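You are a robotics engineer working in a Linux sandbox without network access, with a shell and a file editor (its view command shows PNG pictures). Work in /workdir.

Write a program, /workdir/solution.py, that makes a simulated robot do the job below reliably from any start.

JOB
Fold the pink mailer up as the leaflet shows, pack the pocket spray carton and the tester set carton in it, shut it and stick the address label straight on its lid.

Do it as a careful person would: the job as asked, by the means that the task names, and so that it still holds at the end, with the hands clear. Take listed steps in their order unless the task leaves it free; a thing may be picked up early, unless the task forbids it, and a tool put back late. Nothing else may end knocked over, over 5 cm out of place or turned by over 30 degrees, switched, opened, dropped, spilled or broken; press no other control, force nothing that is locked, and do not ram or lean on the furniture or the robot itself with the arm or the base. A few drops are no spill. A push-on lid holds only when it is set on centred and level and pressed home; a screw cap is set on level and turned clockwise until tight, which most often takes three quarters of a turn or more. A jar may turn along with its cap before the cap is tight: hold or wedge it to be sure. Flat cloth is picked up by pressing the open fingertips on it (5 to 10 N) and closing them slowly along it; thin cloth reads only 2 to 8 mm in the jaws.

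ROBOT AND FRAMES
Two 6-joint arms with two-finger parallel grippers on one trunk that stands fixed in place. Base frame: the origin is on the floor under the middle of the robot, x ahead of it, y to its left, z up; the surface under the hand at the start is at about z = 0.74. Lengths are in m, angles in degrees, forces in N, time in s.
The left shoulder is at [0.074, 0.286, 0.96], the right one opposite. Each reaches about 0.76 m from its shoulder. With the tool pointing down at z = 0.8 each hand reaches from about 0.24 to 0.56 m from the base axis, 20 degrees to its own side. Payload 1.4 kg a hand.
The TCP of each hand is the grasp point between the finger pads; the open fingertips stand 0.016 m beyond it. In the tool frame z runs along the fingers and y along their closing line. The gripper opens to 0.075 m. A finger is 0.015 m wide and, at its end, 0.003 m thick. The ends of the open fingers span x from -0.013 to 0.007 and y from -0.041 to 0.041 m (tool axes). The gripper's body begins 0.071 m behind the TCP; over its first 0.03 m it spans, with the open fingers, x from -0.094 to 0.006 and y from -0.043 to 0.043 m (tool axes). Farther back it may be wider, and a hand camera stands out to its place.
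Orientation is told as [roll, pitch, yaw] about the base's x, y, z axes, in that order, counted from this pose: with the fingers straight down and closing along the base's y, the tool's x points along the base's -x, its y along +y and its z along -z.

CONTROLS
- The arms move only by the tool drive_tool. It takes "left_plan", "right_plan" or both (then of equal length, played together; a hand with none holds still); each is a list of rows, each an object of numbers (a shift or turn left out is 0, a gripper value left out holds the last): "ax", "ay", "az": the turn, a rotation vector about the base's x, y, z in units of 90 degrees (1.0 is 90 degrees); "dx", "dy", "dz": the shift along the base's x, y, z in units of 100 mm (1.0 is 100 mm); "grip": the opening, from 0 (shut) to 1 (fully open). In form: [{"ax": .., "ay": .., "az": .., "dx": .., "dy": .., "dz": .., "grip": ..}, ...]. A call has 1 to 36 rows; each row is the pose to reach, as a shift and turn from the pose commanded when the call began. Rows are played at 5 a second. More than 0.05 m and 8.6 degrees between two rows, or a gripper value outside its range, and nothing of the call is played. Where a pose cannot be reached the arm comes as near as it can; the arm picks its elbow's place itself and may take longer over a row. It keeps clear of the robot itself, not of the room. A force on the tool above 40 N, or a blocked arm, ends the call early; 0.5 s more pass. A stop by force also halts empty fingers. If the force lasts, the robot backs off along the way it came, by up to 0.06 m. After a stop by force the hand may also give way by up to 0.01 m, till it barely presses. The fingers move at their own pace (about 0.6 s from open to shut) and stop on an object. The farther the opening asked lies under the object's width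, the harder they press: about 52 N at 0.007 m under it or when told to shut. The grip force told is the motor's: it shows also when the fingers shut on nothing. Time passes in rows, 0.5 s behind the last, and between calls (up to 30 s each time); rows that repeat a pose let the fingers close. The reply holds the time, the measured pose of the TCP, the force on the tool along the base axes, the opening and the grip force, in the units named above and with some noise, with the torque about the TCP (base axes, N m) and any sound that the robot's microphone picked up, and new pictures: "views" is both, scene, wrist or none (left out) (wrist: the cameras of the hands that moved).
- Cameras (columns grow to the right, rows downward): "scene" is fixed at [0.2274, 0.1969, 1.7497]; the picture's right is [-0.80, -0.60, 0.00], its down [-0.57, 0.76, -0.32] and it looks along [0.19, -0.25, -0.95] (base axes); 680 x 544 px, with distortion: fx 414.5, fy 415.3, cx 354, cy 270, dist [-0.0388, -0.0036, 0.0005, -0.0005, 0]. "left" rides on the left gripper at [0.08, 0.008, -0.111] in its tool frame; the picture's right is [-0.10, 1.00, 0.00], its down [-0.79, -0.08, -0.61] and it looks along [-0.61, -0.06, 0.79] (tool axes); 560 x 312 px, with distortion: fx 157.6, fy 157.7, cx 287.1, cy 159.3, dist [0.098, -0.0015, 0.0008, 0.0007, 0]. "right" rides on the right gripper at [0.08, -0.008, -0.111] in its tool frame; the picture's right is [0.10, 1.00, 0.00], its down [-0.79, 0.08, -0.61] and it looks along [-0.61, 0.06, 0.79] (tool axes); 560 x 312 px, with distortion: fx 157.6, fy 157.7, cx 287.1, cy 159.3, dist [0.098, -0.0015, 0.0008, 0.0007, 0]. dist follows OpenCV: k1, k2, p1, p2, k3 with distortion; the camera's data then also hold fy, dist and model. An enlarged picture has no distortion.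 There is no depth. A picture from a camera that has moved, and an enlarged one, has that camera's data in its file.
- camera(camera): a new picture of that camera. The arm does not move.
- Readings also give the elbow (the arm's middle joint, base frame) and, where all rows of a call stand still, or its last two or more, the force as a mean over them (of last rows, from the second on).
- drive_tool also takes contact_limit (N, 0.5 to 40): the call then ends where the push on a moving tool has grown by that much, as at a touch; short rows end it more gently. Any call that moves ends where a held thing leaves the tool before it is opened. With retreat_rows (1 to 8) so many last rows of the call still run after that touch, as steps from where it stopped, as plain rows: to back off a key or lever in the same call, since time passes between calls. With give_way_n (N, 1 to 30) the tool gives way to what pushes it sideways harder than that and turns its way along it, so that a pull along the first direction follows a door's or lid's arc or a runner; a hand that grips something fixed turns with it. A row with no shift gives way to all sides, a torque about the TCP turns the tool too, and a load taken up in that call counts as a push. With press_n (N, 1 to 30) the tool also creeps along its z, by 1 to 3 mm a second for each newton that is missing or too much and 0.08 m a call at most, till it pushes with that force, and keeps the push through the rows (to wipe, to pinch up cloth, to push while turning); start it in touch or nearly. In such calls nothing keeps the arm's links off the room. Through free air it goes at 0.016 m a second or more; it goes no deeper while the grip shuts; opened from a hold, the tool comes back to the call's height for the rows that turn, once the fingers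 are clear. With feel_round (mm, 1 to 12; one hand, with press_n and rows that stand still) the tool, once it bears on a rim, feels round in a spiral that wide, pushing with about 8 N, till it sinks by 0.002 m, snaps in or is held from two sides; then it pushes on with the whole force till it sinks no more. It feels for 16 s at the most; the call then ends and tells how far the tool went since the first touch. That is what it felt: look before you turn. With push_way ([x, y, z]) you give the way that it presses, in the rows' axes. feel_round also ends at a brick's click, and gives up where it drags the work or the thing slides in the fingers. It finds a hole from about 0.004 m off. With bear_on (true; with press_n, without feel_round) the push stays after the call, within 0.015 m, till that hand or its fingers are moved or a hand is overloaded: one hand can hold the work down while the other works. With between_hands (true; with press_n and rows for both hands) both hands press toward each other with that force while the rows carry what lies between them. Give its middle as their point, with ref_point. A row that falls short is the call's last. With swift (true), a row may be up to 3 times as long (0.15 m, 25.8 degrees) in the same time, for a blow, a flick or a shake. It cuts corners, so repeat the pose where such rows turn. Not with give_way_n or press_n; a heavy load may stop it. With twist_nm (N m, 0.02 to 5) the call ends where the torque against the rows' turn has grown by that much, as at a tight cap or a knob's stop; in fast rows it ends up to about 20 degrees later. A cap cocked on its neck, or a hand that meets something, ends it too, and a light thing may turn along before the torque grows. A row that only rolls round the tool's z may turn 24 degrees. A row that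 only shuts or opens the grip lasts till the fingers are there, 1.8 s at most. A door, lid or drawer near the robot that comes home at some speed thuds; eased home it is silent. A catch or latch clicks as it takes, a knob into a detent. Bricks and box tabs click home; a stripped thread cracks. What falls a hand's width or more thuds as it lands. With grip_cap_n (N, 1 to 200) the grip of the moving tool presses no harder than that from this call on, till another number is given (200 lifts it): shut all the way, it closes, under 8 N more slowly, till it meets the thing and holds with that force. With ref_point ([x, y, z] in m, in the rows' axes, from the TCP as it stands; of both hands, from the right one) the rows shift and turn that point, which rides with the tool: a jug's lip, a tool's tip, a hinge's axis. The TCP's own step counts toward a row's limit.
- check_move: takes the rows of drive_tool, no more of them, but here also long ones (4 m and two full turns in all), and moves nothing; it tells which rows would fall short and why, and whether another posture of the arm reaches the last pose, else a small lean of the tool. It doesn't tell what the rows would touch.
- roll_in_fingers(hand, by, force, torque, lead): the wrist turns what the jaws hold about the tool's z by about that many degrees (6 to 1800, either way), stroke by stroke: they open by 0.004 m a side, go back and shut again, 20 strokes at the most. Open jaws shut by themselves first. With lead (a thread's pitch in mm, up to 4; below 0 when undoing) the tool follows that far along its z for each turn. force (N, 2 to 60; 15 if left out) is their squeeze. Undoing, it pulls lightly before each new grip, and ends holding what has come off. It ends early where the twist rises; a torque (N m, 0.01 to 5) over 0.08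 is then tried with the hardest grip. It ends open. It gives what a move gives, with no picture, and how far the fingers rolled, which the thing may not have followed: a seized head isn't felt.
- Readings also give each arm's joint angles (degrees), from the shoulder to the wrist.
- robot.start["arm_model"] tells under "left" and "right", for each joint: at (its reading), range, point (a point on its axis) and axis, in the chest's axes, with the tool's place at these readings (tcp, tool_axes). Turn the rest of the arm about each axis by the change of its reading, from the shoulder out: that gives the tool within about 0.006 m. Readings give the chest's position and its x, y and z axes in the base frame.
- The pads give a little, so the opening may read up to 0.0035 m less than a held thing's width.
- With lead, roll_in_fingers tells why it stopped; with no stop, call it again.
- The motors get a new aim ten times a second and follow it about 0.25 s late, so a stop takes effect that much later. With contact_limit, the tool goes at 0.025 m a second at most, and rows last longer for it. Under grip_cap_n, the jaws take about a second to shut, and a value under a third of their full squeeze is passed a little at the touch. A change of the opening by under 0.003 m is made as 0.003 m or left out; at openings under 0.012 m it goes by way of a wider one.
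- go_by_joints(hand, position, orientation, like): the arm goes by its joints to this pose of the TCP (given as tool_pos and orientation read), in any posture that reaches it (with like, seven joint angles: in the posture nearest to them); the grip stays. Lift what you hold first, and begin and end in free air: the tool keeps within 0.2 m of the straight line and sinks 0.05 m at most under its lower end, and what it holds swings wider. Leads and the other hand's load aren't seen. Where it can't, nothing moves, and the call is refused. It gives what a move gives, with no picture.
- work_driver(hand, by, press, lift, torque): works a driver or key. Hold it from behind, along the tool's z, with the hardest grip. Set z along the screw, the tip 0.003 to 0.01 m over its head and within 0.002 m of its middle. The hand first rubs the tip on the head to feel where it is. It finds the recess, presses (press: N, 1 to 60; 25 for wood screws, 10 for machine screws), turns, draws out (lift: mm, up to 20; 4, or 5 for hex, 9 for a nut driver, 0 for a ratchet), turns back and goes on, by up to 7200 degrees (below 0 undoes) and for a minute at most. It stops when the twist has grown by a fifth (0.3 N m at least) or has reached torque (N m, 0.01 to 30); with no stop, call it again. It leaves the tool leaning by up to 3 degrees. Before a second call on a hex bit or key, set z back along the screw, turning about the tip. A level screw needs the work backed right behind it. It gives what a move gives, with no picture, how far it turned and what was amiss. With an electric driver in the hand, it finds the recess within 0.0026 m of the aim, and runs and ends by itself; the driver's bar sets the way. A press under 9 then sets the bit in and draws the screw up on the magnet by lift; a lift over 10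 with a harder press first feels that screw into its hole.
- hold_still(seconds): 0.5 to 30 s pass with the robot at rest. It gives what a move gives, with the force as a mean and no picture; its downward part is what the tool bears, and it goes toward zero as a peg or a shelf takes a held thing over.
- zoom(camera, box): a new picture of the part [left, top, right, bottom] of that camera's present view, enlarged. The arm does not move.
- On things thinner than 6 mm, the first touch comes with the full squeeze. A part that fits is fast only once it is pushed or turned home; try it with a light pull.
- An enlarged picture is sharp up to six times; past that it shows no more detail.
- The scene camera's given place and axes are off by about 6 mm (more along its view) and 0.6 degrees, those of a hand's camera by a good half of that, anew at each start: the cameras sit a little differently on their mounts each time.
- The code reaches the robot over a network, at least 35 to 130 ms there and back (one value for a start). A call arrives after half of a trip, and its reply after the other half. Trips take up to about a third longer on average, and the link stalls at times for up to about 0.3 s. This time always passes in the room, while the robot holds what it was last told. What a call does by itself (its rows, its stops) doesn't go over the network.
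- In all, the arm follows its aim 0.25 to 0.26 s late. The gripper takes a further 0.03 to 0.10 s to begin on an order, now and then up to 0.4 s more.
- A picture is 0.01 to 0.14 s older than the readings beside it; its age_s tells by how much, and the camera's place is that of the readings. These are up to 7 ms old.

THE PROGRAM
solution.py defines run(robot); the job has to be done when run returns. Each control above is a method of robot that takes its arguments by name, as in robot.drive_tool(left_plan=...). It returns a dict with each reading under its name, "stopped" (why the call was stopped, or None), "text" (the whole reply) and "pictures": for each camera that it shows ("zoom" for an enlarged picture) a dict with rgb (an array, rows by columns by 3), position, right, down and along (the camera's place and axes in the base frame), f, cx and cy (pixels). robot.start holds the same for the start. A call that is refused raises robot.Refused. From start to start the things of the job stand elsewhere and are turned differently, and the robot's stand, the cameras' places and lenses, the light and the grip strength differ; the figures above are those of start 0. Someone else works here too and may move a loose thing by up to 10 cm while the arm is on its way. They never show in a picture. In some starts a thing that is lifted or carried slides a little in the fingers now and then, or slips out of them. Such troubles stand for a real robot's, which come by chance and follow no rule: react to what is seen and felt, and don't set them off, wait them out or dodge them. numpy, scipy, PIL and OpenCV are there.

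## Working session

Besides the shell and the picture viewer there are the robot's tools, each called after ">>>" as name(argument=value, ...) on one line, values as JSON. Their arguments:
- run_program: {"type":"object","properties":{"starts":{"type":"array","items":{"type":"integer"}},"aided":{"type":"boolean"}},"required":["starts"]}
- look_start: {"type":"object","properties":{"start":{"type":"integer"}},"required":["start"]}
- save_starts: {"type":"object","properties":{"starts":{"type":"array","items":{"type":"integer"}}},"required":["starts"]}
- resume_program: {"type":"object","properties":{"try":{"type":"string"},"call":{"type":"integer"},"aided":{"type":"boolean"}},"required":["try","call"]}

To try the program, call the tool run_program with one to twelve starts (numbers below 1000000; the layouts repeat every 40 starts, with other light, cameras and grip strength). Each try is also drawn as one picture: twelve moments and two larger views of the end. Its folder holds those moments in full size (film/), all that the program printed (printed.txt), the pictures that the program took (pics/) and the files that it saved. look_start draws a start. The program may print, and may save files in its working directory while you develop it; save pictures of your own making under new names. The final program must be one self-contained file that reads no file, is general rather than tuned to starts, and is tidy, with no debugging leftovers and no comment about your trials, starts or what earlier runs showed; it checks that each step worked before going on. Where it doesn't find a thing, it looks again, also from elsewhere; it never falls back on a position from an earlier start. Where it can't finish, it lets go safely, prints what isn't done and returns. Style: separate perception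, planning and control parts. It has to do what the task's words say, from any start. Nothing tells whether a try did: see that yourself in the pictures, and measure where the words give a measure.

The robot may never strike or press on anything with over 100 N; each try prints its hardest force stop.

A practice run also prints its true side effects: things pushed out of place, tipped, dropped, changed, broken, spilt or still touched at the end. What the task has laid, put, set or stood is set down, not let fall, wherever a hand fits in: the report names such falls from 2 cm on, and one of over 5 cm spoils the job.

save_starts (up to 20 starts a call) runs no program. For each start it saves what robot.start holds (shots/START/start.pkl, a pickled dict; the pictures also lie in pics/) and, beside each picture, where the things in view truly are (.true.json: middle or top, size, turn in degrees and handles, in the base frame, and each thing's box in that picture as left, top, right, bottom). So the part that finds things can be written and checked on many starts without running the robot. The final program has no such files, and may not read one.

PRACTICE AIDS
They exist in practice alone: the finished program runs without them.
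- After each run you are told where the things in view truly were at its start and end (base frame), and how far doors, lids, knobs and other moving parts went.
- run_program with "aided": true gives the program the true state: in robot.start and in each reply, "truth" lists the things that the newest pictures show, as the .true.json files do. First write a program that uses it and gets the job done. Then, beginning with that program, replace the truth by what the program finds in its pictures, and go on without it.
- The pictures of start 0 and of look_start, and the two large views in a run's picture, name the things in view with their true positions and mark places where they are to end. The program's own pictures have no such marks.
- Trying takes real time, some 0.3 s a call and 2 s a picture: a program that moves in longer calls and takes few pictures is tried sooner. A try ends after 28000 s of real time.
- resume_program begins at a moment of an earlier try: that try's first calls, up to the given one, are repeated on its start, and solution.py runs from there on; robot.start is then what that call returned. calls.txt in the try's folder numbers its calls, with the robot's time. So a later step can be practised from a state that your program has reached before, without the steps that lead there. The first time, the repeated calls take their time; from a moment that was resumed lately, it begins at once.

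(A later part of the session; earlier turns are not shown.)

>>> run_program(starts=[7], aided=true)

```text
start 7: the program ran to its end; ended at 351 s after 184 calls; force stops 0; side effects: order box lid is still touched; order box left dust is still touched; order box flap is still touched; picture: runs/065_start7/film.png
truly, at the start (base frame, m): pink mailer middle [0.374, 0.027, 0.741], turned -110.0 degrees; pocket spray carton middle [0.369, 0.295, 0.749], turned -34.0 degrees; pink mailer inside top [0.378, 0.025, 0.742], turned -110.0 degrees; tester set carton middle [0.517, 0.297, 0.748], turned -145.0 degrees; address label middle [0.433, -0.366, 0.815], turned -95.0 degrees; pink mailer left front ear middle [0.335, 0.153, 0.741], turned to -0.0 degrees (shut 90.0, open 0.0); pink mailer left wall top middle [0.424, 0.167, 0.741], turned to -0.0 degrees (shut 90.0, open 0.0); pink mailer left inner wall middle [0.434, 0.196, 0.741], turned to -0.0 degrees (shut 90.0, open 0.0); pink mailer left outer wall middle [0.413, 0.136, 0.741], turned to -0.0 degrees (shut 90.0, open 0.0); pink mailer right front ear middle [0.264, -0.047, 0.741], turned to -0.0 degrees (shut 90.0, open 0.0); pink mailer right wall top middle [0.324, -0.114, 0.741], turned to -0.0 degrees (shut 90.0, open 0.0); pink mailer right outer wall middle [0.335, -0.083, 0.741], turned to -0.0 degrees (shut 90.0, open 0.0); pink mailer right inner wall middle [0.314, -0.143, 0.741], turned to -0.0 degrees (shut 90.0, open 0.0); pink mailer front wall middle [0.298, 0.053, 0.741], turned to 0.0 degrees (shut 90.0, open 0.0); pink mailer left back ear middle [0.484, 0.101, 0.741], turned to 0.0 degrees (shut 90.0, open 0.0); pink mailer right back ear middle [0.413,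 -0.1, 0.741], turned to 0.0 degrees (shut 90.0, open 0.0)
truly, at the end (base frame, m): pink mailer middle [0.399, -0.061, 0.741], turned 22.0 degrees; pocket spray carton middle [0.369, 0.295, 0.749], turned -34.0 degrees; pink mailer inside top [0.397, -0.057, 0.742], turned 22.0 degrees; tester set carton middle [0.517, 0.297, 0.748], turned -145.0 degrees; address label middle [0.433, -0.366, 0.815], turned -95.0 degrees; pink mailer left lid wing middle [0.294, -0.061, 0.847], turned to -22.4 degrees (shut 90.0, open 0.0); pink mailer left back ear middle [0.284, -0.061, 0.767], turned to -1.3 degrees (shut 90.0, open 0.0); pink mailer lid middle [0.387, -0.032, 0.846], turned to -19.4 degrees (shut 90.0, open 0.0); pink mailer left outer wall middle [0.291, -0.104, 0.741], turned to 0.1 degrees (shut 90.0, open 0.0); pink mailer back wall middle [0.383, -0.022, 0.769], turned to 109.8 degrees (shut 90.0, open 0.0); pink mailer tuck flap middle [0.388, -0.034, 0.922], turned to 3.9 degrees (shut 90.0, open 0.0); pink mailer left wall top middle [0.261, -0.117, 0.741], turned to -0.0 degrees (shut 90.0, open 0.0); pink mailer left inner wall middle [0.232, -0.128, 0.741], turned to -0.0 degrees (shut 90.0, open 0.0); pink mailer left front ear middle [0.33, -0.174, 0.742], turned to 0.3 degrees (shut 90.0, open 0.0); pink mailer front wall middle [0.429, -0.135, 0.742], turned to 0.8 degrees (shut 90.0, open 0.0); pink mailer right lid wing middle [0.479, 0.005, 0.847], turned to 0.3 degrees (shut 90.0, open 0.0)
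truly, parts that move: pink mailer left front ear turns from 90 (shut) to 0 (open) degrees: -0 at the start, -0 to 0.4 on the way, 0.3 at the end; pink mailer left wall top turns from 90 (shut) to 0 (open) degrees: -0 at the start, -0 to -0 on the way, -0 at the end; pink mailer left inner wall turns from 90 (shut) to 0 (open) degrees: -0 at the start, -0 to -0 on the way, -0 at the end; pink mailer left outer wall turns from 90 (shut) to 0 (open) degrees: -0 at the start, -0 to 0.8 on the way, 0.1 at the end; pink mailer right front ear turns from 90 (shut) to 0 (open) degrees: -0 at the start, -0 to 0.2 on the way, 0.1 at the end; pink mailer right wall top turns from 90 (shut) to 0 (open) degrees: -0 at the start, -0 to 0.4 on the way, 0.2 at the end; pink mailer right outer wall turns from 90 (shut) to 0 (open) degrees: -0 at the start, -0.1 to 1.1 on the way, 0.7 at the end; pink mailer right inner wall turns from 90 (shut) to 0 (open) degrees: -0 at the start, -0 to -0 on the way, 0 at the end
[0.258, -0.0771, 0.9973] False
[0.258, -0.0771, 0.9973] False
[0.3651, -0.0792, 0.9926] True
[0.3652, -0.0791, 0.9927] False
[0.3653, -0.0791, 0.9927] False
calibrate 
lay_out_blank(417,-59,-1) l<-1,3,0> l<-1,4,-1> l<-0,3,-0> 
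calibrate 
[get_ready 119]
raise_back_wall r<-2,-1,-0> l<-1,-2,-0> m<-6,1,0 B79/76 L1/12 T-12/1> B=76 L=12
  check: (row 8: the arm would meet the robot's body; short by 0.025 m and 0.0 degrees; a
  check: (row 11: the arm would meet the robot's body; short by 0.021 m and 0.0 degrees; 
  check: (row 13: the arm would meet the robot's body; short by 0.025 m and 0.0 degrees; 
  check: (row 12: the arm would meet the robot's body; short by 0.025 m and 0.0 degrees; 
  check: (row 15: the arm would meet the robot's body; short by 0.021 m and 0.0 degrees; 
!! ["left hand short: row 8 (row 8: the arm would meet the robot's body; short by 0.026 m and 0.0 degrees)"]
!! ["left hand short: row 1 (row 1: the arm would meet the robot's body; short by 0.004 m and 0.0 degrees)"]
!! ["left hand short: row 1 (row 1: the arm would meet the robot's body; short by 0.02 m and 1.0 degrees)"]
FAIL raise_front_wall: the front wall does not stand l<1,1,-0> MOVED r<-0,0,-0 T-25/0> m<14,-15,-21 B74/110 F-1/1 L17/-19 w-0/-22 T21/4> B=110 L=-19 T=4 w-=-22
GAVE UP
```

```bash
cd /workdir; ls; wc -l src/*.py dev/*.py; cat dev/x1.py; cat dev/mk.py; cat dev/harness.py
```

```text
dev
pics
runs
shots
solution.py
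src
src_old
src_old2
start0
   193 src/a_base.py
   134 src/b_arm.py
   498 src/c_see.py
   100 src/e_plan.py
   313 src/f_moves.py
   229 src/f_places.py
   216 src/g_ctrl.py
   101 src/h_job.py
   141 src/i_eyes.py
   307 src/j_steps.py
    34 dev/dry.py
    25 dev/e1.py
    18 dev/e2.py
     9 dev/ed.py
     3 dev/env.py
   160 dev/harness.py
     8 dev/lay.py
    97 dev/lib0.py
    10 dev/mk.py
    12 dev/mont.py
    33 dev/off.py
    20 dev/rect.py
    23 dev/state.py
     9 dev/x1.py
    32 dev/x2.py
    24 dev/x3.py
     5 dev/x4.py
     5 dev/x5.py
    27 dev/x6.py
    32 dev/x7.py
  2818 total
def run(robot):
    job = begin(robot); watch(job, True); OPT['stop'] = True
    def go(rows):
        r = robot.drive_tool(right_plan=rows); print(r['right_tool_pos'], 'short' in r['text'])
    z = dict(dx=0.0)
    go([dict(dx=-k * .3, dz=-k * .05) for k in (1, 2, 1, 0, 0)]); go([z, z])
    go([dict(dx=.4 * k) for k in (*range(1, 13), *range(11, -1, -1), 0)]); go([z, z]); go([z, z])
    job.rig.wait(0.5); job.rig['right'].relax()
    phases(job)
"""mk.py experiment.py [run/state]: build a practice solution.py"""
import sys, glob, pickle, base64
src = ''.join(open(f).read() for f in sorted(glob.glob('/workdir/src/*.py')))
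src += open('/workdir/dev/harness.py').read()
if len(sys.argv) > 2:
    raw = open(f'/workdir/runs/{sys.argv[2]}.pkl', 'rb').read(); print('resume at call', pickle.loads(raw)['call'])
    src += f'import base64\nSTATE = pickle.loads(base64.b64decode({base64.b64encode(raw)!r}))\n'
else: src += 'STATE = None\n'
src += open(sys.argv[1]).read()
compile(src, 'solution.py', 'exec'); open('/workdir/solution.py', 'w').write(src)


import pickle, time
np.set_printoptions(precision=1, suppress=True, linewidth=220)
LAST = {}; KNOWN = {}; SEEN = {}; OPT = dict(split=(), quiet=False)
NAMES = {'pink mailer ' + k: v for k, v in {'front wall': 'front', 'back wall': 'back', 'lid': 'lid', 'tuck flap': 'tuck', **{f'{s} {a}': b + m for s, m in (('left', '-'), ('right', '+')) for a, b in (('front ear', 'front ear'), ('back ear', 'back ear'), ('outer wall', 'outer'), ('wall top', 'top'), ('inner wall', 'inner'), ('lid wing', 'wing'))}}.items()}
SHORT = {'front': 'F', 'back': 'B', 'lid': 'L', 'tuck': 'T', **{a + m: b + m for m in '+-' for a, b in (('front ear', 'fe'), ('back ear', 'be'), ('outer', 'o'), ('top', 't'), ('inner', 'i'), ('wing', 'w'))}}
def note(*a):
    print(*[round(float(x), 2) if isinstance(x, (float, np.floating)) else x for x in a])
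def absorb(t):
    if t is None: return
    LAST['truth'] = t = t['things'] if isinstance(t, dict) else t
    SEEN.update({x['name']: x for x in t}); KNOWN.update({NAMES[x['name']]: x['now'] for x in t if x['name'] in NAMES})
def angles(every=False):
    was = LAST.setdefault('shown', {}); o = []
    for k, v in sorted(KNOWN.items()):
        if abs(v - was.get(k, 0)) >= 1.5 or (every and abs(v) > 1.5): o.append(f'{SHORT[k]}={v:.0f}'); was[k] = v
    return ' '.join(o)
def true_place(name):
    t = SEEN[name]; return LAST.get('gauge', np.eye(4)) @ flat_pose(t['centre'][0] * 1000, t['centre'][1] * 1000, t['yaw'])
def true_base(): return true_place('pink mailer')
class Spy:
    def __init__(s, robot): s.robot = robot; s.start = robot.start; s.Refused = robot.Refused; s.n = 0; absorb(robot.start.get('truth'))
    def __getattr__(s, name):
        def call(**kw):
            r = getattr(s.robot, name)(**kw); s.n += 1
            absorb(r.get('truth') or None)
            if 'time_s' in r: LAST['t'] = r['time_s']
            ex = [l for l in r['text'].split('\n') if l and not l.startswith(('left_', 'right_', 'chest', 'time_s', 'left joints', 'right joints', 'truth', 'stops so far'))]
            if r.get('stopped'): print('!!STOP', r['stopped'][:110])
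            elif name == 'check_move':
                if 'short' in r['text']: print('  check:', r['text'][r['text'].find('('):][:80])
            elif ex and name not in ('camera', 'zoom'): print('!!', [e.replace('out of reach, approached as far as the arm can', 'short')[:130] for e in ex])
            return r
        return call
def st(job, tag, *hands):
    aided = LAST.get('truth') is not None
    if aided: job.rig.robot.camera(camera='scene')
    base = np.eye(4) if job.base is None else job.base; inv = inverse(base); out = ''
    def I(v): return '[' + ' '.join(str(int(round(x))) for x in v) + ']'
    for h in hands:
        a = job.rig[h]; out += f' {h[0]}{I(apply(inv, a.tip))} lag{I(inv[:3,:3] @ a.lag)} F{I(inv[:3,:3] @ a.load)} g{a.gap:.0f}'
    if aided and 'pink mailer' in SEEN and job.base is not None:
        m = SEEN['pink mailer']; out += f' box{I(apply(inv, true_base()[:3, 3] + UP * (m["centre"][2] * 1000 - 741)))}y{wrap(yaw_of(true_base()) - yaw_of(base)):.0f}' + (f't{m["tilt"]}' if m['tilt'] else '')
    print(f'{tag}:{out} {angles()}')
def save(job, name):
    r = job.rig
    d = dict(arms={h: dict(sag=r[h].sag, offsets=r[h].offsets, mount=r[h].mount, command=r[h].command, aim=(r[h].aim.tool, r[h].aim.gap, r[h].aim.push)) for h in HANDS},
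             known=KNOWN, seen=SEEN, scene_error=r.scene_error, scene_place=r.scene_place, call=r.robot.n + (STATE['call'] if STATE else 0),
             gains=r.gains, table=job.table and vars(job.table),
             job={k: v for k, v in job.__dict__.items() if k not in ('rig', 'survey', 'scene', 'table', 'overviews', 'label_grip') and not callable(v)})
    if hasattr(job, 'label_grip'): g = job.label_grip; d['grip'] = (g.slope, g.askew, g.flip)
    pickle.dump(d, open(name + '.pkl', 'wb')); print(f"[{name} {d['call']}]")
def trace(job, *names):
    """print the state after these methods; ways of steps named in OPT['split'] stop by stop"""
    for name in names:
        def wrapped(*a, _f=getattr(job, name), _n=name, **k):
            hands = [h for h in a[:1] if isinstance(h, str) and h in HANDS]
            try: return _f(*a, **k)
            finally: st(job, ' '.join([_n] + [x for x in a[1:] if isinstance(x, str)]), *hands)
        setattr(job, name, wrapped)
def slowly(job, hand, way, marks=None, tag=''):
    job.travel(hand, way[0].placed(job.base))
    for k, s in enumerate(way[1:], 1):
        job.play(hand, [s])
        if (marks is None and s.rest) or (marks and k in marks) or k == len(way) - 1: st(job, f'{tag}{k}', hand)
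def begin(robot, kind=None):
    spy = Spy(robot)
    if STATE:
        spy.start = dict(spy.hold_still(seconds=0.5)); spy.start['pictures'] = {'scene': spy.camera(camera='scene')['pictures']['scene']}
    job = (kind or globals().get('Job', Eyes))(spy)
    if STATE:
        for h in HANDS: job.rig[h].__dict__.update(STATE['arms'][h]); job.rig[h].aim = Stop(*job.rig[h].aim)
        job.rig.scene_error = STATE['scene_error']; job.rig.gains = STATE['gains']; job.__dict__.update(STATE['job']); job.overviews = []
        if 'grip' in STATE: job.label_grip = LabelGrip(*STATE['grip'])
        if STATE['table']: job.table = Table.__new__(Table); job.table.__dict__.update(STATE['table'])
        KNOWN.update(STATE.get('known', {})); SEEN.update(STATE.get('seen', {}))
        LAST['gauge'] = getattr(job, 'gauge', np.eye(4)); angles()
    job.scene = job.rig.placed('scene', spy.start['pictures']['scene'])
    return job
SNAPS = []
def snap(job, cam='scene', size=150, box=None):
    if cam == 'scene': v = job.rig.view('scene', job.scene.box_round(apply(job.base, [(a * size, b * size, c) for a in (-1, 1) for b in (-1, 1) for c in (0, 100)])))
    else: v = job.rig.view(cam, box)
    h = 270; SNAPS.append(cv2.resize(v.rgb, (v.rgb.shape[1] * h // v.rgb.shape[0], h), interpolation=cv2.INTER_AREA))
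    rows, row = [], []
    for im in SNAPS:
        if sum(i.shape[1] for i in row) + im.shape[1] > 1100: rows.append(row); row = []
        row.append(im)
    rows = [np.hstack(r) for r in rows + [row]]; w = max(r.shape[1] for r in rows)
    cv2.imwrite('snaps.png', np.vstack([np.pad(r, ((0, 0), (0, w - r.shape[1]), (0, 0))) for r in rows])[..., ::-1])
    return v
def set_gauge(job):
    job.rig.view('scene'); LAST['gauge'] = np.eye(4); job.gauge = LAST['gauge'] = job.base @ inverse(true_base())
TRUE_NAMES = dict(spray='pocket spray carton', tester='tester set carton', label='address label')
def cheat(job):
    job.rig.view('scene'); job.base = true_base(); job.folds.update(KNOWN)
def errors(job):
    for k, n in TRUE_NAMES.items():
        if k in job.places and n in SEEN: t = true_place(n); print(k, job.places[k][:2, 3], 'err', (job.places[k] - t)[:2, 3], round(wrap(yaw_of(job.places[k]) - yaw_of(t), 180 + 180 * (k == 'label'))), end='; ')
    print()

def P(b): return f'({b[0,3]:.0f},{b[1,3]:.0f},{yaw_of(b):.0f})'
def verr(job, names=()):
    if LAST.get('truth') is None or 'pink mailer' not in SEEN: return ''
    e = inverse(true_base()) @ job.base
    return f'<{e[0,3]:.0f},{e[1,3]:.0f},{yaw_of(e):.0f}' + ''.join(f' {SHORT[k]}{v:.0f}/{KNOWN[k]:.0f}' for k, v in job.folds.items() if k in KNOWN and (k in names or abs(v - KNOWN[k]) > 8)) + '>'
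def watch(job, override=False, keep=True):
    """log vision errors and step results; optionally put the truth in its place"""
    aided = LAST.get('truth') is not None; last = []; out = []
    def flush(): print(' '.join(out)); out.clear()
    def wrap_method(name, f): g = getattr(job, name); setattr(job, name, lambda *a, **k: f(g, *a, **k))
    def mview(g, *a, **k):
        v = g(*a, **k); last[:] = [v]; LAST['before'] = (job.base, dict(job.folds)); return v
    def dump(tag):
        if not (aided and keep and last): return
        v = last[0]; job.rig.robot.camera(camera='scene'); LAST['n'] = n = job.rig.robot.n + (STATE['call'] if STATE else 0)
        pickle.dump(dict(tag=tag, rgb=v.rgb, frame=v.frame, focal=v.focal, centre=v.centre, dist=v.distortion, clear=v.clear, hand=v.hand, gains=job.rig.gains[v.hand], before=LAST['before'],
                         got=(job.base, dict(job.folds)), base=true_base(), folds=dict(KNOWN)), open(f'view{n:04d}.pkl', 'wb'))
    def look(g, hand):
        try: g(hand)
        except Failure as e:
            out.append('LOST')
            if not override: dump(('look',)); raise
        dump(('look',)); out.append(hand[0] + verr(job))
        if override: job.base = true_base(); job.folds.update(KNOWN)
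    def measure(g, hand, creases, angles, *a):
        r = g(hand, creases, angles, *a); dump(('measure', creases, angles)); out.append('m' + (verr(job, creases) or f'{r:.0f}'))
        if override: job.base = true_base(); job.folds.update(KNOWN); r = KNOWN.get(creases[0], r)
        return r
    def look_at(g, name):
        g(name)
        if aided and TRUE_NAMES[name] in SEEN:
            e = inverse(true_place(TRUE_NAMES[name])) @ job.places[name]; out.append(f'{name[:2]}<{e[0,3]:.0f},{e[1,3]:.0f},{wrap(yaw_of(e), 180):.0f}>')
    def insist(g, step, *a, **k):
        def logged(*a):
            tag = ' '.join([step.__name__] + [x[0] if x in HANDS else x for x in a if isinstance(x, str)])
            try: r = step(*a)
            except Failure as e:
                out.insert(0, f'FAIL {tag}: {e}'); out.append(angles()); flush()
                if OPT.get('snap_fail', True) and len(SNAPS) < 8: snap(job)
                if OPT.get('stop'): raise SystemExit
                raise
            if step.__name__ == 'calibrate' and aided: set_gauge(job)
            out.insert(0, tag + (P(job.base) if step.__name__ in ('lay_out_blank', 'bring') else '')); out.append(angles()); flush(); return r
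        return g(logged, *a, **k)
    for n, f in dict(mailer_view=mview, look=look, measure=measure, look_at=look_at, insist=insist).items(): wrap_method(n, f)
    moved = globals()['was_moved']
    def was_moved(*a):
        r = moved(*a)
        if r: out.append('MOVED')
        return r and not override
    globals()['was_moved'] = was_moved
    return out
PHASES = ['get_ready', 'fold_walls', 'fold_sides', 'pack_cartons', 'shut', 'label']
def phases(job, last='label'):
    try:
        for p in PHASES[getattr(job, 'phase', 0):PHASES.index(last) + 1]:
            getattr(job, p)(); job.phase = PHASES.index(p) + 1; save(job, p)
    except (Failure, SystemExit) as e: print('GAVE UP', e)
```

```bash
cd /workdir; cat src/a_base.py src/b_arm.py
```

```text
"""Fold the pink mailer, pack both cartons, shut it and stick the label on its lid.

All lengths inside the program are millimetres and all angles degrees.
Mailer axes: u to the right, v from the front wall towards the lid, w upwards.
"""
import re
from contextlib import suppress

import cv2
import numpy as np
from scipy.spatial import ConvexHull, cKDTree
from scipy.spatial.transform import Rotation

# ============================================================== geometry

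TABLE = 740.0
HANDS = ('left', 'right')
SIDE = {'left': 1, 'right': -1}
OTHER = {'left': 'right', 'right': 'left'}
MARK = {'left': '-', 'right': '+'}
DOWN = np.diag([-1.0, 1.0, -1.0])


class Failure(Exception):
    """A step that could not be made to work."""


def require(condition, complaint):
    if not condition:
        raise Failure(complaint)


def vec(*parts):
    return np.array(parts, float)


def unit(v):
    v = np.asarray(v, float)
    return v / np.linalg.norm(v)


def sind(angle):
    return np.sin(np.radians(angle))


def cosd(angle):
    return np.cos(np.radians(angle))


def wrap(angle, period=360):
    return (angle + period / 2) % period - period / 2


def turn(rotvec):
    """Rotation matrix of a rotation vector given in degrees."""
    return cv2.Rodrigues(np.radians(np.asarray(rotvec, float)))[0]


def turn_of(matrix):
    return Rotation.from_matrix(matrix).as_rotvec(degrees=True)


def pose(position=(0, 0, 0), rotation=np.eye(3)):
    out = np.eye(4)
    out[:3, :3], out[:3, 3] = rotation, position
    return out


def about(point, rotvec):
    """The rigid motion that turns about an axis through a point."""
    rotation = turn(rotvec)
    return pose(point - rotation @ point, rotation)


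def flat_pose(x, y, yaw):
    return pose((x, y, TABLE), turn((0, 0, yaw)))


def yaw_of(frame):
    return np.degrees(np.arctan2(frame[1, 0], frame[0, 0]))


def apart(first, second, lever=100):
    """How far two level poses differ, a turn counted at the end of a lever."""
    return np.hypot(np.linalg.norm((first - second)[:2, 3]),
                    lever * np.radians(wrap(yaw_of(first) - yaw_of(second))))


def inverse(frame):
    return pose(-frame[:3, :3].T @ frame[:3, 3], frame[:3, :3].T)


def apply(frame, points):
    """Points taken into a frame's parent; a stack of frames gives a stack of results."""
    points = np.asarray(points, float)
    origin = frame[..., :3, 3] if frame.ndim == 2 or points.ndim == 1 else frame[..., None, :3, 3]
    return points @ np.swapaxes(frame[..., :3, :3], -1, -2) + origin


def dot(a, b):
    return (a * b).sum(-1)


def arc(centre, radius, first, last, count):
    return [(centre[0] + radius * cosd(a), centre[1] + radius * sind(a))
            for a in np.linspace(first, last, count)]


def along_edges(polygon, spacing):
    """Evenly spaced points on a polygon's edges, with the direction of their edge."""
    points, ways = [], []
    for a, b in zip(polygon, np.roll(polygon, -1, 0)):
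        count = max(1, round(np.linalg.norm(b - a) / spacing))
        points += [a + (b - a) * (k + 0.5) / count for k in range(count)]
        ways += [unit(b - a)] * count
    return np.array(points), np.array(ways)


# ============================================================== the mailer's shape

CARD = 1.6
HALF_U, HALF_V = 87.0, 51.3
WALL = 58.5
EAR_U, WING_U = 84.2, 77.2
TOP_U, INNER_U, FLAP_END = 145.5, 151.4, 208.3
LID_V, TUCK_V, TUCK_END = 109.7, 209.4, 262.5


class Panel:
    """One flat piece of the blank and the crease that joins it to its parent."""

    def __init__(self, parent, pivot, axis, outline):
        self.parent = parent
        self.pivot, self.axis = vec(*pivot, CARD / 2), vec(*axis, 0)
        self.outline = np.array([(u, v, CARD / 2) for u, v in outline])


def mailer_panels():
    """The panels by name; '+' marks those on the +u side and '-' those opposite."""
    def both_sides(half):
        return half + [(-u, v) for u, v in half[::-1]]

    panels = {
        'base': Panel(None, (0, 0), (0, 0), both_sides([(HALF_U, -HALF_V), (HALF_U, HALF_V)])),
        'front': Panel('base', (0, -HALF_V), (-1, 0), both_sides(
            arc((0, -LID_V), 11, 75, 0, 4) + [(85, -LID_V), (85, -HALF_V)])),
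        'back': Panel('base', (0, HALF_V), (1, 0), both_sides([(85, HALF_V), (85, LID_V)])),
        'lid': Panel('back', (0, LID_V), (1, 0), both_sides([(78, LID_V), (78, TUCK_V)])),
        'tuck': Panel('lid', (0, TUCK_V), (1, 0), both_sides(
            [(73, TUCK_V)] + arc((53, TUCK_END - 20), 20, 0, 90, 5)))}
    ear = [(EAR_U, 54), (127, 54), (131.3, 58), (131.3, 92), (106, 107), (EAR_U, 108.5)]
    wing = [(WING_U, 112.5), (86, 114), (92, 116.5), (102, 123.3), (113, 134.7), (122, 146.7),
            (127.3, 155.5), (127.3, 187), (WING_U, 204.5)]
    for mark, s in (('+', 1), ('-', -1)):
        def add(name, parent, outline):
            panels[name + mark] = Panel(parent, (s * outline[0][0], 0), (0, -s),
                                        [(s * u, v) for u, v in outline])

        def strip(u0, v0, u1, v1):
            return [(u0, -v0), (u1, -v1), (u1, v1), (u0, v0)]

        add('front ear', 'front', [(u, -v) for u, v in ear])
        add('back ear', 'back', ear)
        add('outer', 'base', strip(HALF_U, 52.5, TOP_U, 52.5))
        add('top', 'outer' + mark, strip(TOP_U, 48.7, INNER_U, 48.7))
        add('inner', 'top' + mark, strip(INNER_U, 48.3, FLAP_END, 45.5))
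        add('wing', 'lid', wing)
    return panels


PANELS = mailer_panels()
CREASES = [name for name in PANELS if name != 'base']


def panel_frames(base, folds):
    """For each panel, the motion that takes it from the flat blank to its folded place."""
    frames = {'base': base}
    for name in CREASES:
        panel = PANELS[name]
        angle = folds.get(name, 0)
        frames[name] = frames[panel.parent]
        if angle:
            frames[name] = frames[name] @ about(panel.pivot, panel.axis * angle)
    return frames


# ============================================================== the other things' shapes
# Label axes: u across, v along it from the free end to the far end, origin at its middle.

CARTONS = {'spray': vec(95, 52, 18), 'tester': vec(82, 46, 17)}
LABEL = vec(60, 80)
FEEDER = vec(120, 118, 75)
FEEDER_BEHIND_LABEL = 43.0


# ============================================================== the robot's shape

FULL_GAP = 75.0
TIP = vec(1, 0, 16)
WRIST = vec(-44, 0, -166)
SHOULDER = vec(60, 300, 960)
UPPER_ARM, FOREARM, WRIST_LINK, ELBOW_BEND = 264.0, 252.2, 74.0, 13.76
JOINT_RANGE = np.array([[-148, 173], [-88, 118], [2, 175], [-88, 88], [2, 178], [-118, 118]])
UP = vec(0, 0, 1)


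def arm_places(hand, joints):
    """Forward kinematics, also for stacks: the elbow, the forearm's end and the tool's pose."""
    s = SIDE[hand]
    swing, lift, elbow, pitch, side, roll = np.moveaxis(np.asarray(joints, float)[..., None], -2, 0)
    out = cosd(swing) * (1, 0, 0) - s * sind(swing) * (0, 1, 0)
    fore, bend = lift + elbow - ELBOW_BEND, lift + elbow + pitch
    link = out * sind(bend) + UP * cosd(bend)
    knee = SHOULDER * (1, s, 1) + out * (20 + UPPER_ARM * sind(lift)) + UP * UPPER_ARM * cosd(lift)
    end = knee + FOREARM * (out * sind(fore) + UP * cosd(fore))
    z = link * sind(side) + s * cosd(side) * np.cross(UP, out)
    x = out * cosd(bend) - UP * sind(bend)
    x = x * cosd(roll) - s * sind(roll) * np.cross(z, x)
    tool = np.zeros(x.shape[:-1] + (4, 4))
    tool[..., :3, :3] = np.stack([x, np.cross(z, x), z], -1)
    tool[..., :3, 3], tool[..., 3, 3] = end + link * WRIST_LINK - tool[..., :3, :3] @ WRIST, 1
    return knee, end, tool


def tool_pose(hand, joints):
    return arm_places(hand, joints)[2]


def joints_for(hand, tool):
    """Inverse kinematics, also for stacks; out of reach, it gives the stretched arm."""
    s = SIDE[hand]
    wrist = apply(tool, WRIST) - SHOULDER * (1, s, 1)
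    out = wrist * (1, 1, 0) / np.hypot(wrist[..., :1], wrist[..., 1:2])
    z = tool[..., :3, 2]
    bend = np.degrees(np.arctan2(dot(z, out), z[..., 2])) % 360
    far = dot(wrist, out) - 20 - WRIST_LINK * sind(bend)
    high = wrist[..., 2] - WRIST_LINK * cosd(bend)
    spread = (far ** 2 + high ** 2 - UPPER_ARM ** 2 - FOREARM ** 2) / (2 * UPPER_ARM * FOREARM)
    knee = np.arccos(np.clip(spread, -1, 1))
    lift = np.degrees(np.arctan2(far, high)
                      - np.arctan2(FOREARM * np.sin(knee), UPPER_ARM + FOREARM * np.cos(knee)))
    elbow = np.degrees(knee) + ELBOW_BEND
    x = out * cosd(bend)[..., None] - UP * sind(bend)[..., None]
    side = np.arccos(np.clip(s * dot(z, np.cross(UP, out)), -1, 1))
    roll = np.arctan2(dot(tool[..., :3, 0], np.cross(z, x)), dot(tool[..., :3, 0], x))
    return np.stack([-s * np.degrees(np.arctan2(out[..., 1], out[..., 0])), lift, elbow,
                     bend - lift - elbow, np.degrees(side), -s * np.degrees(roll)], -1)


def joint_room(hand, tool):
    """Degrees left before the first joint meets its end, or the arm is stretched."""
    joints = joints_for(hand, tool)
    ends = np.minimum(joints - JOINT_RANGE[:, 0], JOINT_RANGE[:, 1] - joints).min(-1)
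    return np.minimum(ends, joints[..., 2] - ELBOW_BEND - 8)


def pointing(way, camera):
    """Tool axes with the fingers along `way` and the hand's camera on the side of `camera`."""
    z = unit(way)
    x = unit(np.asarray(camera, float) - z * (z @ camera))
    return np.stack([x, np.cross(z, x), z], 1)


def lean(hand, inward=0.0, forward=0.0, yaw=0.0):
    """Tool axes with the fingers tilted from straight down towards the middle and ahead."""
    s = SIDE[hand]
    return turn((-s * inward, 0, 0)) @ turn((0, -forward, 0)) @ turn((0, 0, s * yaw)) @ DOWN


def within_reach(hand, tool, room=8):
    """The pose, drawn towards the arm's own place as far as is needed to reach it."""
    way = unit((vec(300, SIDE[hand] * 280, 0) - tool[:3, 3]) * (1, 1, 0))
    options = [pose(way * shift) @ tool for shift in range(0, 300, 10)]
    return next((option for option in options if joint_room(hand, option) >= room), options[-1])


def tip_at(point, rotation, across=0.0):
    """The tool pose with the fingertips at a point, or the spot `across` from their middle."""
    return pose(point - rotation @ (TIP + (0, across, 0)), rotation)


def tip_slopes(hand, joints):
    """How the fingertips move with each joint, in metres per radian."""
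    tips = apply(tool_pose(hand, joints + np.eye(7, 6) * 0.01), TIP)
    return (tips[:6] - tips[6]).T / np.radians(0.01) / 1000


def within_range(joints, room=3):
    return np.clip(joints, JOINT_RANGE[:, 0] + room, JOINT_RANGE[:, 1] - room)


def hand_balls(gap):
    """Balls (x, y, z, radius) in tool axes that fill the hand and its camera."""
    finger = [(1, 12, 5.5), (-3, 0, 8), (-4, -15, 11), (-22, -16, 10), (-8, -36, 14),
              (-36, -36, 14), (-9, -55, 16), (-42, -55, 16), (-78, -55, 15)]
    wide = max(43, gap / 2 + 28) - 15
    return np.array(
        [(x, s * (gap / 2 + radius * (0.4 - z / 110)), z, radius)
         for x, z, radius in finger for s in (1, -1)]
        + [(x, y, -73, 16) for x in (-80, -56, -32, -8) for y in (-wide, 0, wide)]
        + [(-44, 0, -105, 31), (-44, 0, -132, 31), (*WRIST, 46),
           (25, 0, -100, 12), (55, 0, -112, 12), (85, 0, -118, 24)])


def arm_balls(hand, tools, on_hand):
    """For a stack of tool poses, the centres and radii of balls that fill hand and forearm."""
    knee, end, _ = arm_places(hand, joints_for(hand, tools))
    forearm = end[:, None] + (knee - end)[:, None] * np.linspace(0, 1, 6)[:, None]
    return (np.concatenate([apply(tools, on_hand[:, :3]), forearm], 1),
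            np.append(on_hand[:, 3], [42] * 6))


class Stop:
    """A point on a hand's way: pose, opening, the force to exert, speed to it and rest there."""

    def __init__(self, tool=None, gap=None, push=(0, 0, 0), speed=120.0, rest=0.0):
        self.tool, self.gap, self.push = tool, gap, np.asarray(push, float)
        self.speed, self.rest = speed, rest

    def but(self, **changes):
        return Stop(**{**vars(self), **changes})

    def placed(self, frame):
        return self.but(tool=frame @ self.tool, push=frame[:3, :3] @ self.push)

    def moved(self, shift, **changes):
        return self.but(tool=pose(shift) @ self.tool, **changes)
```

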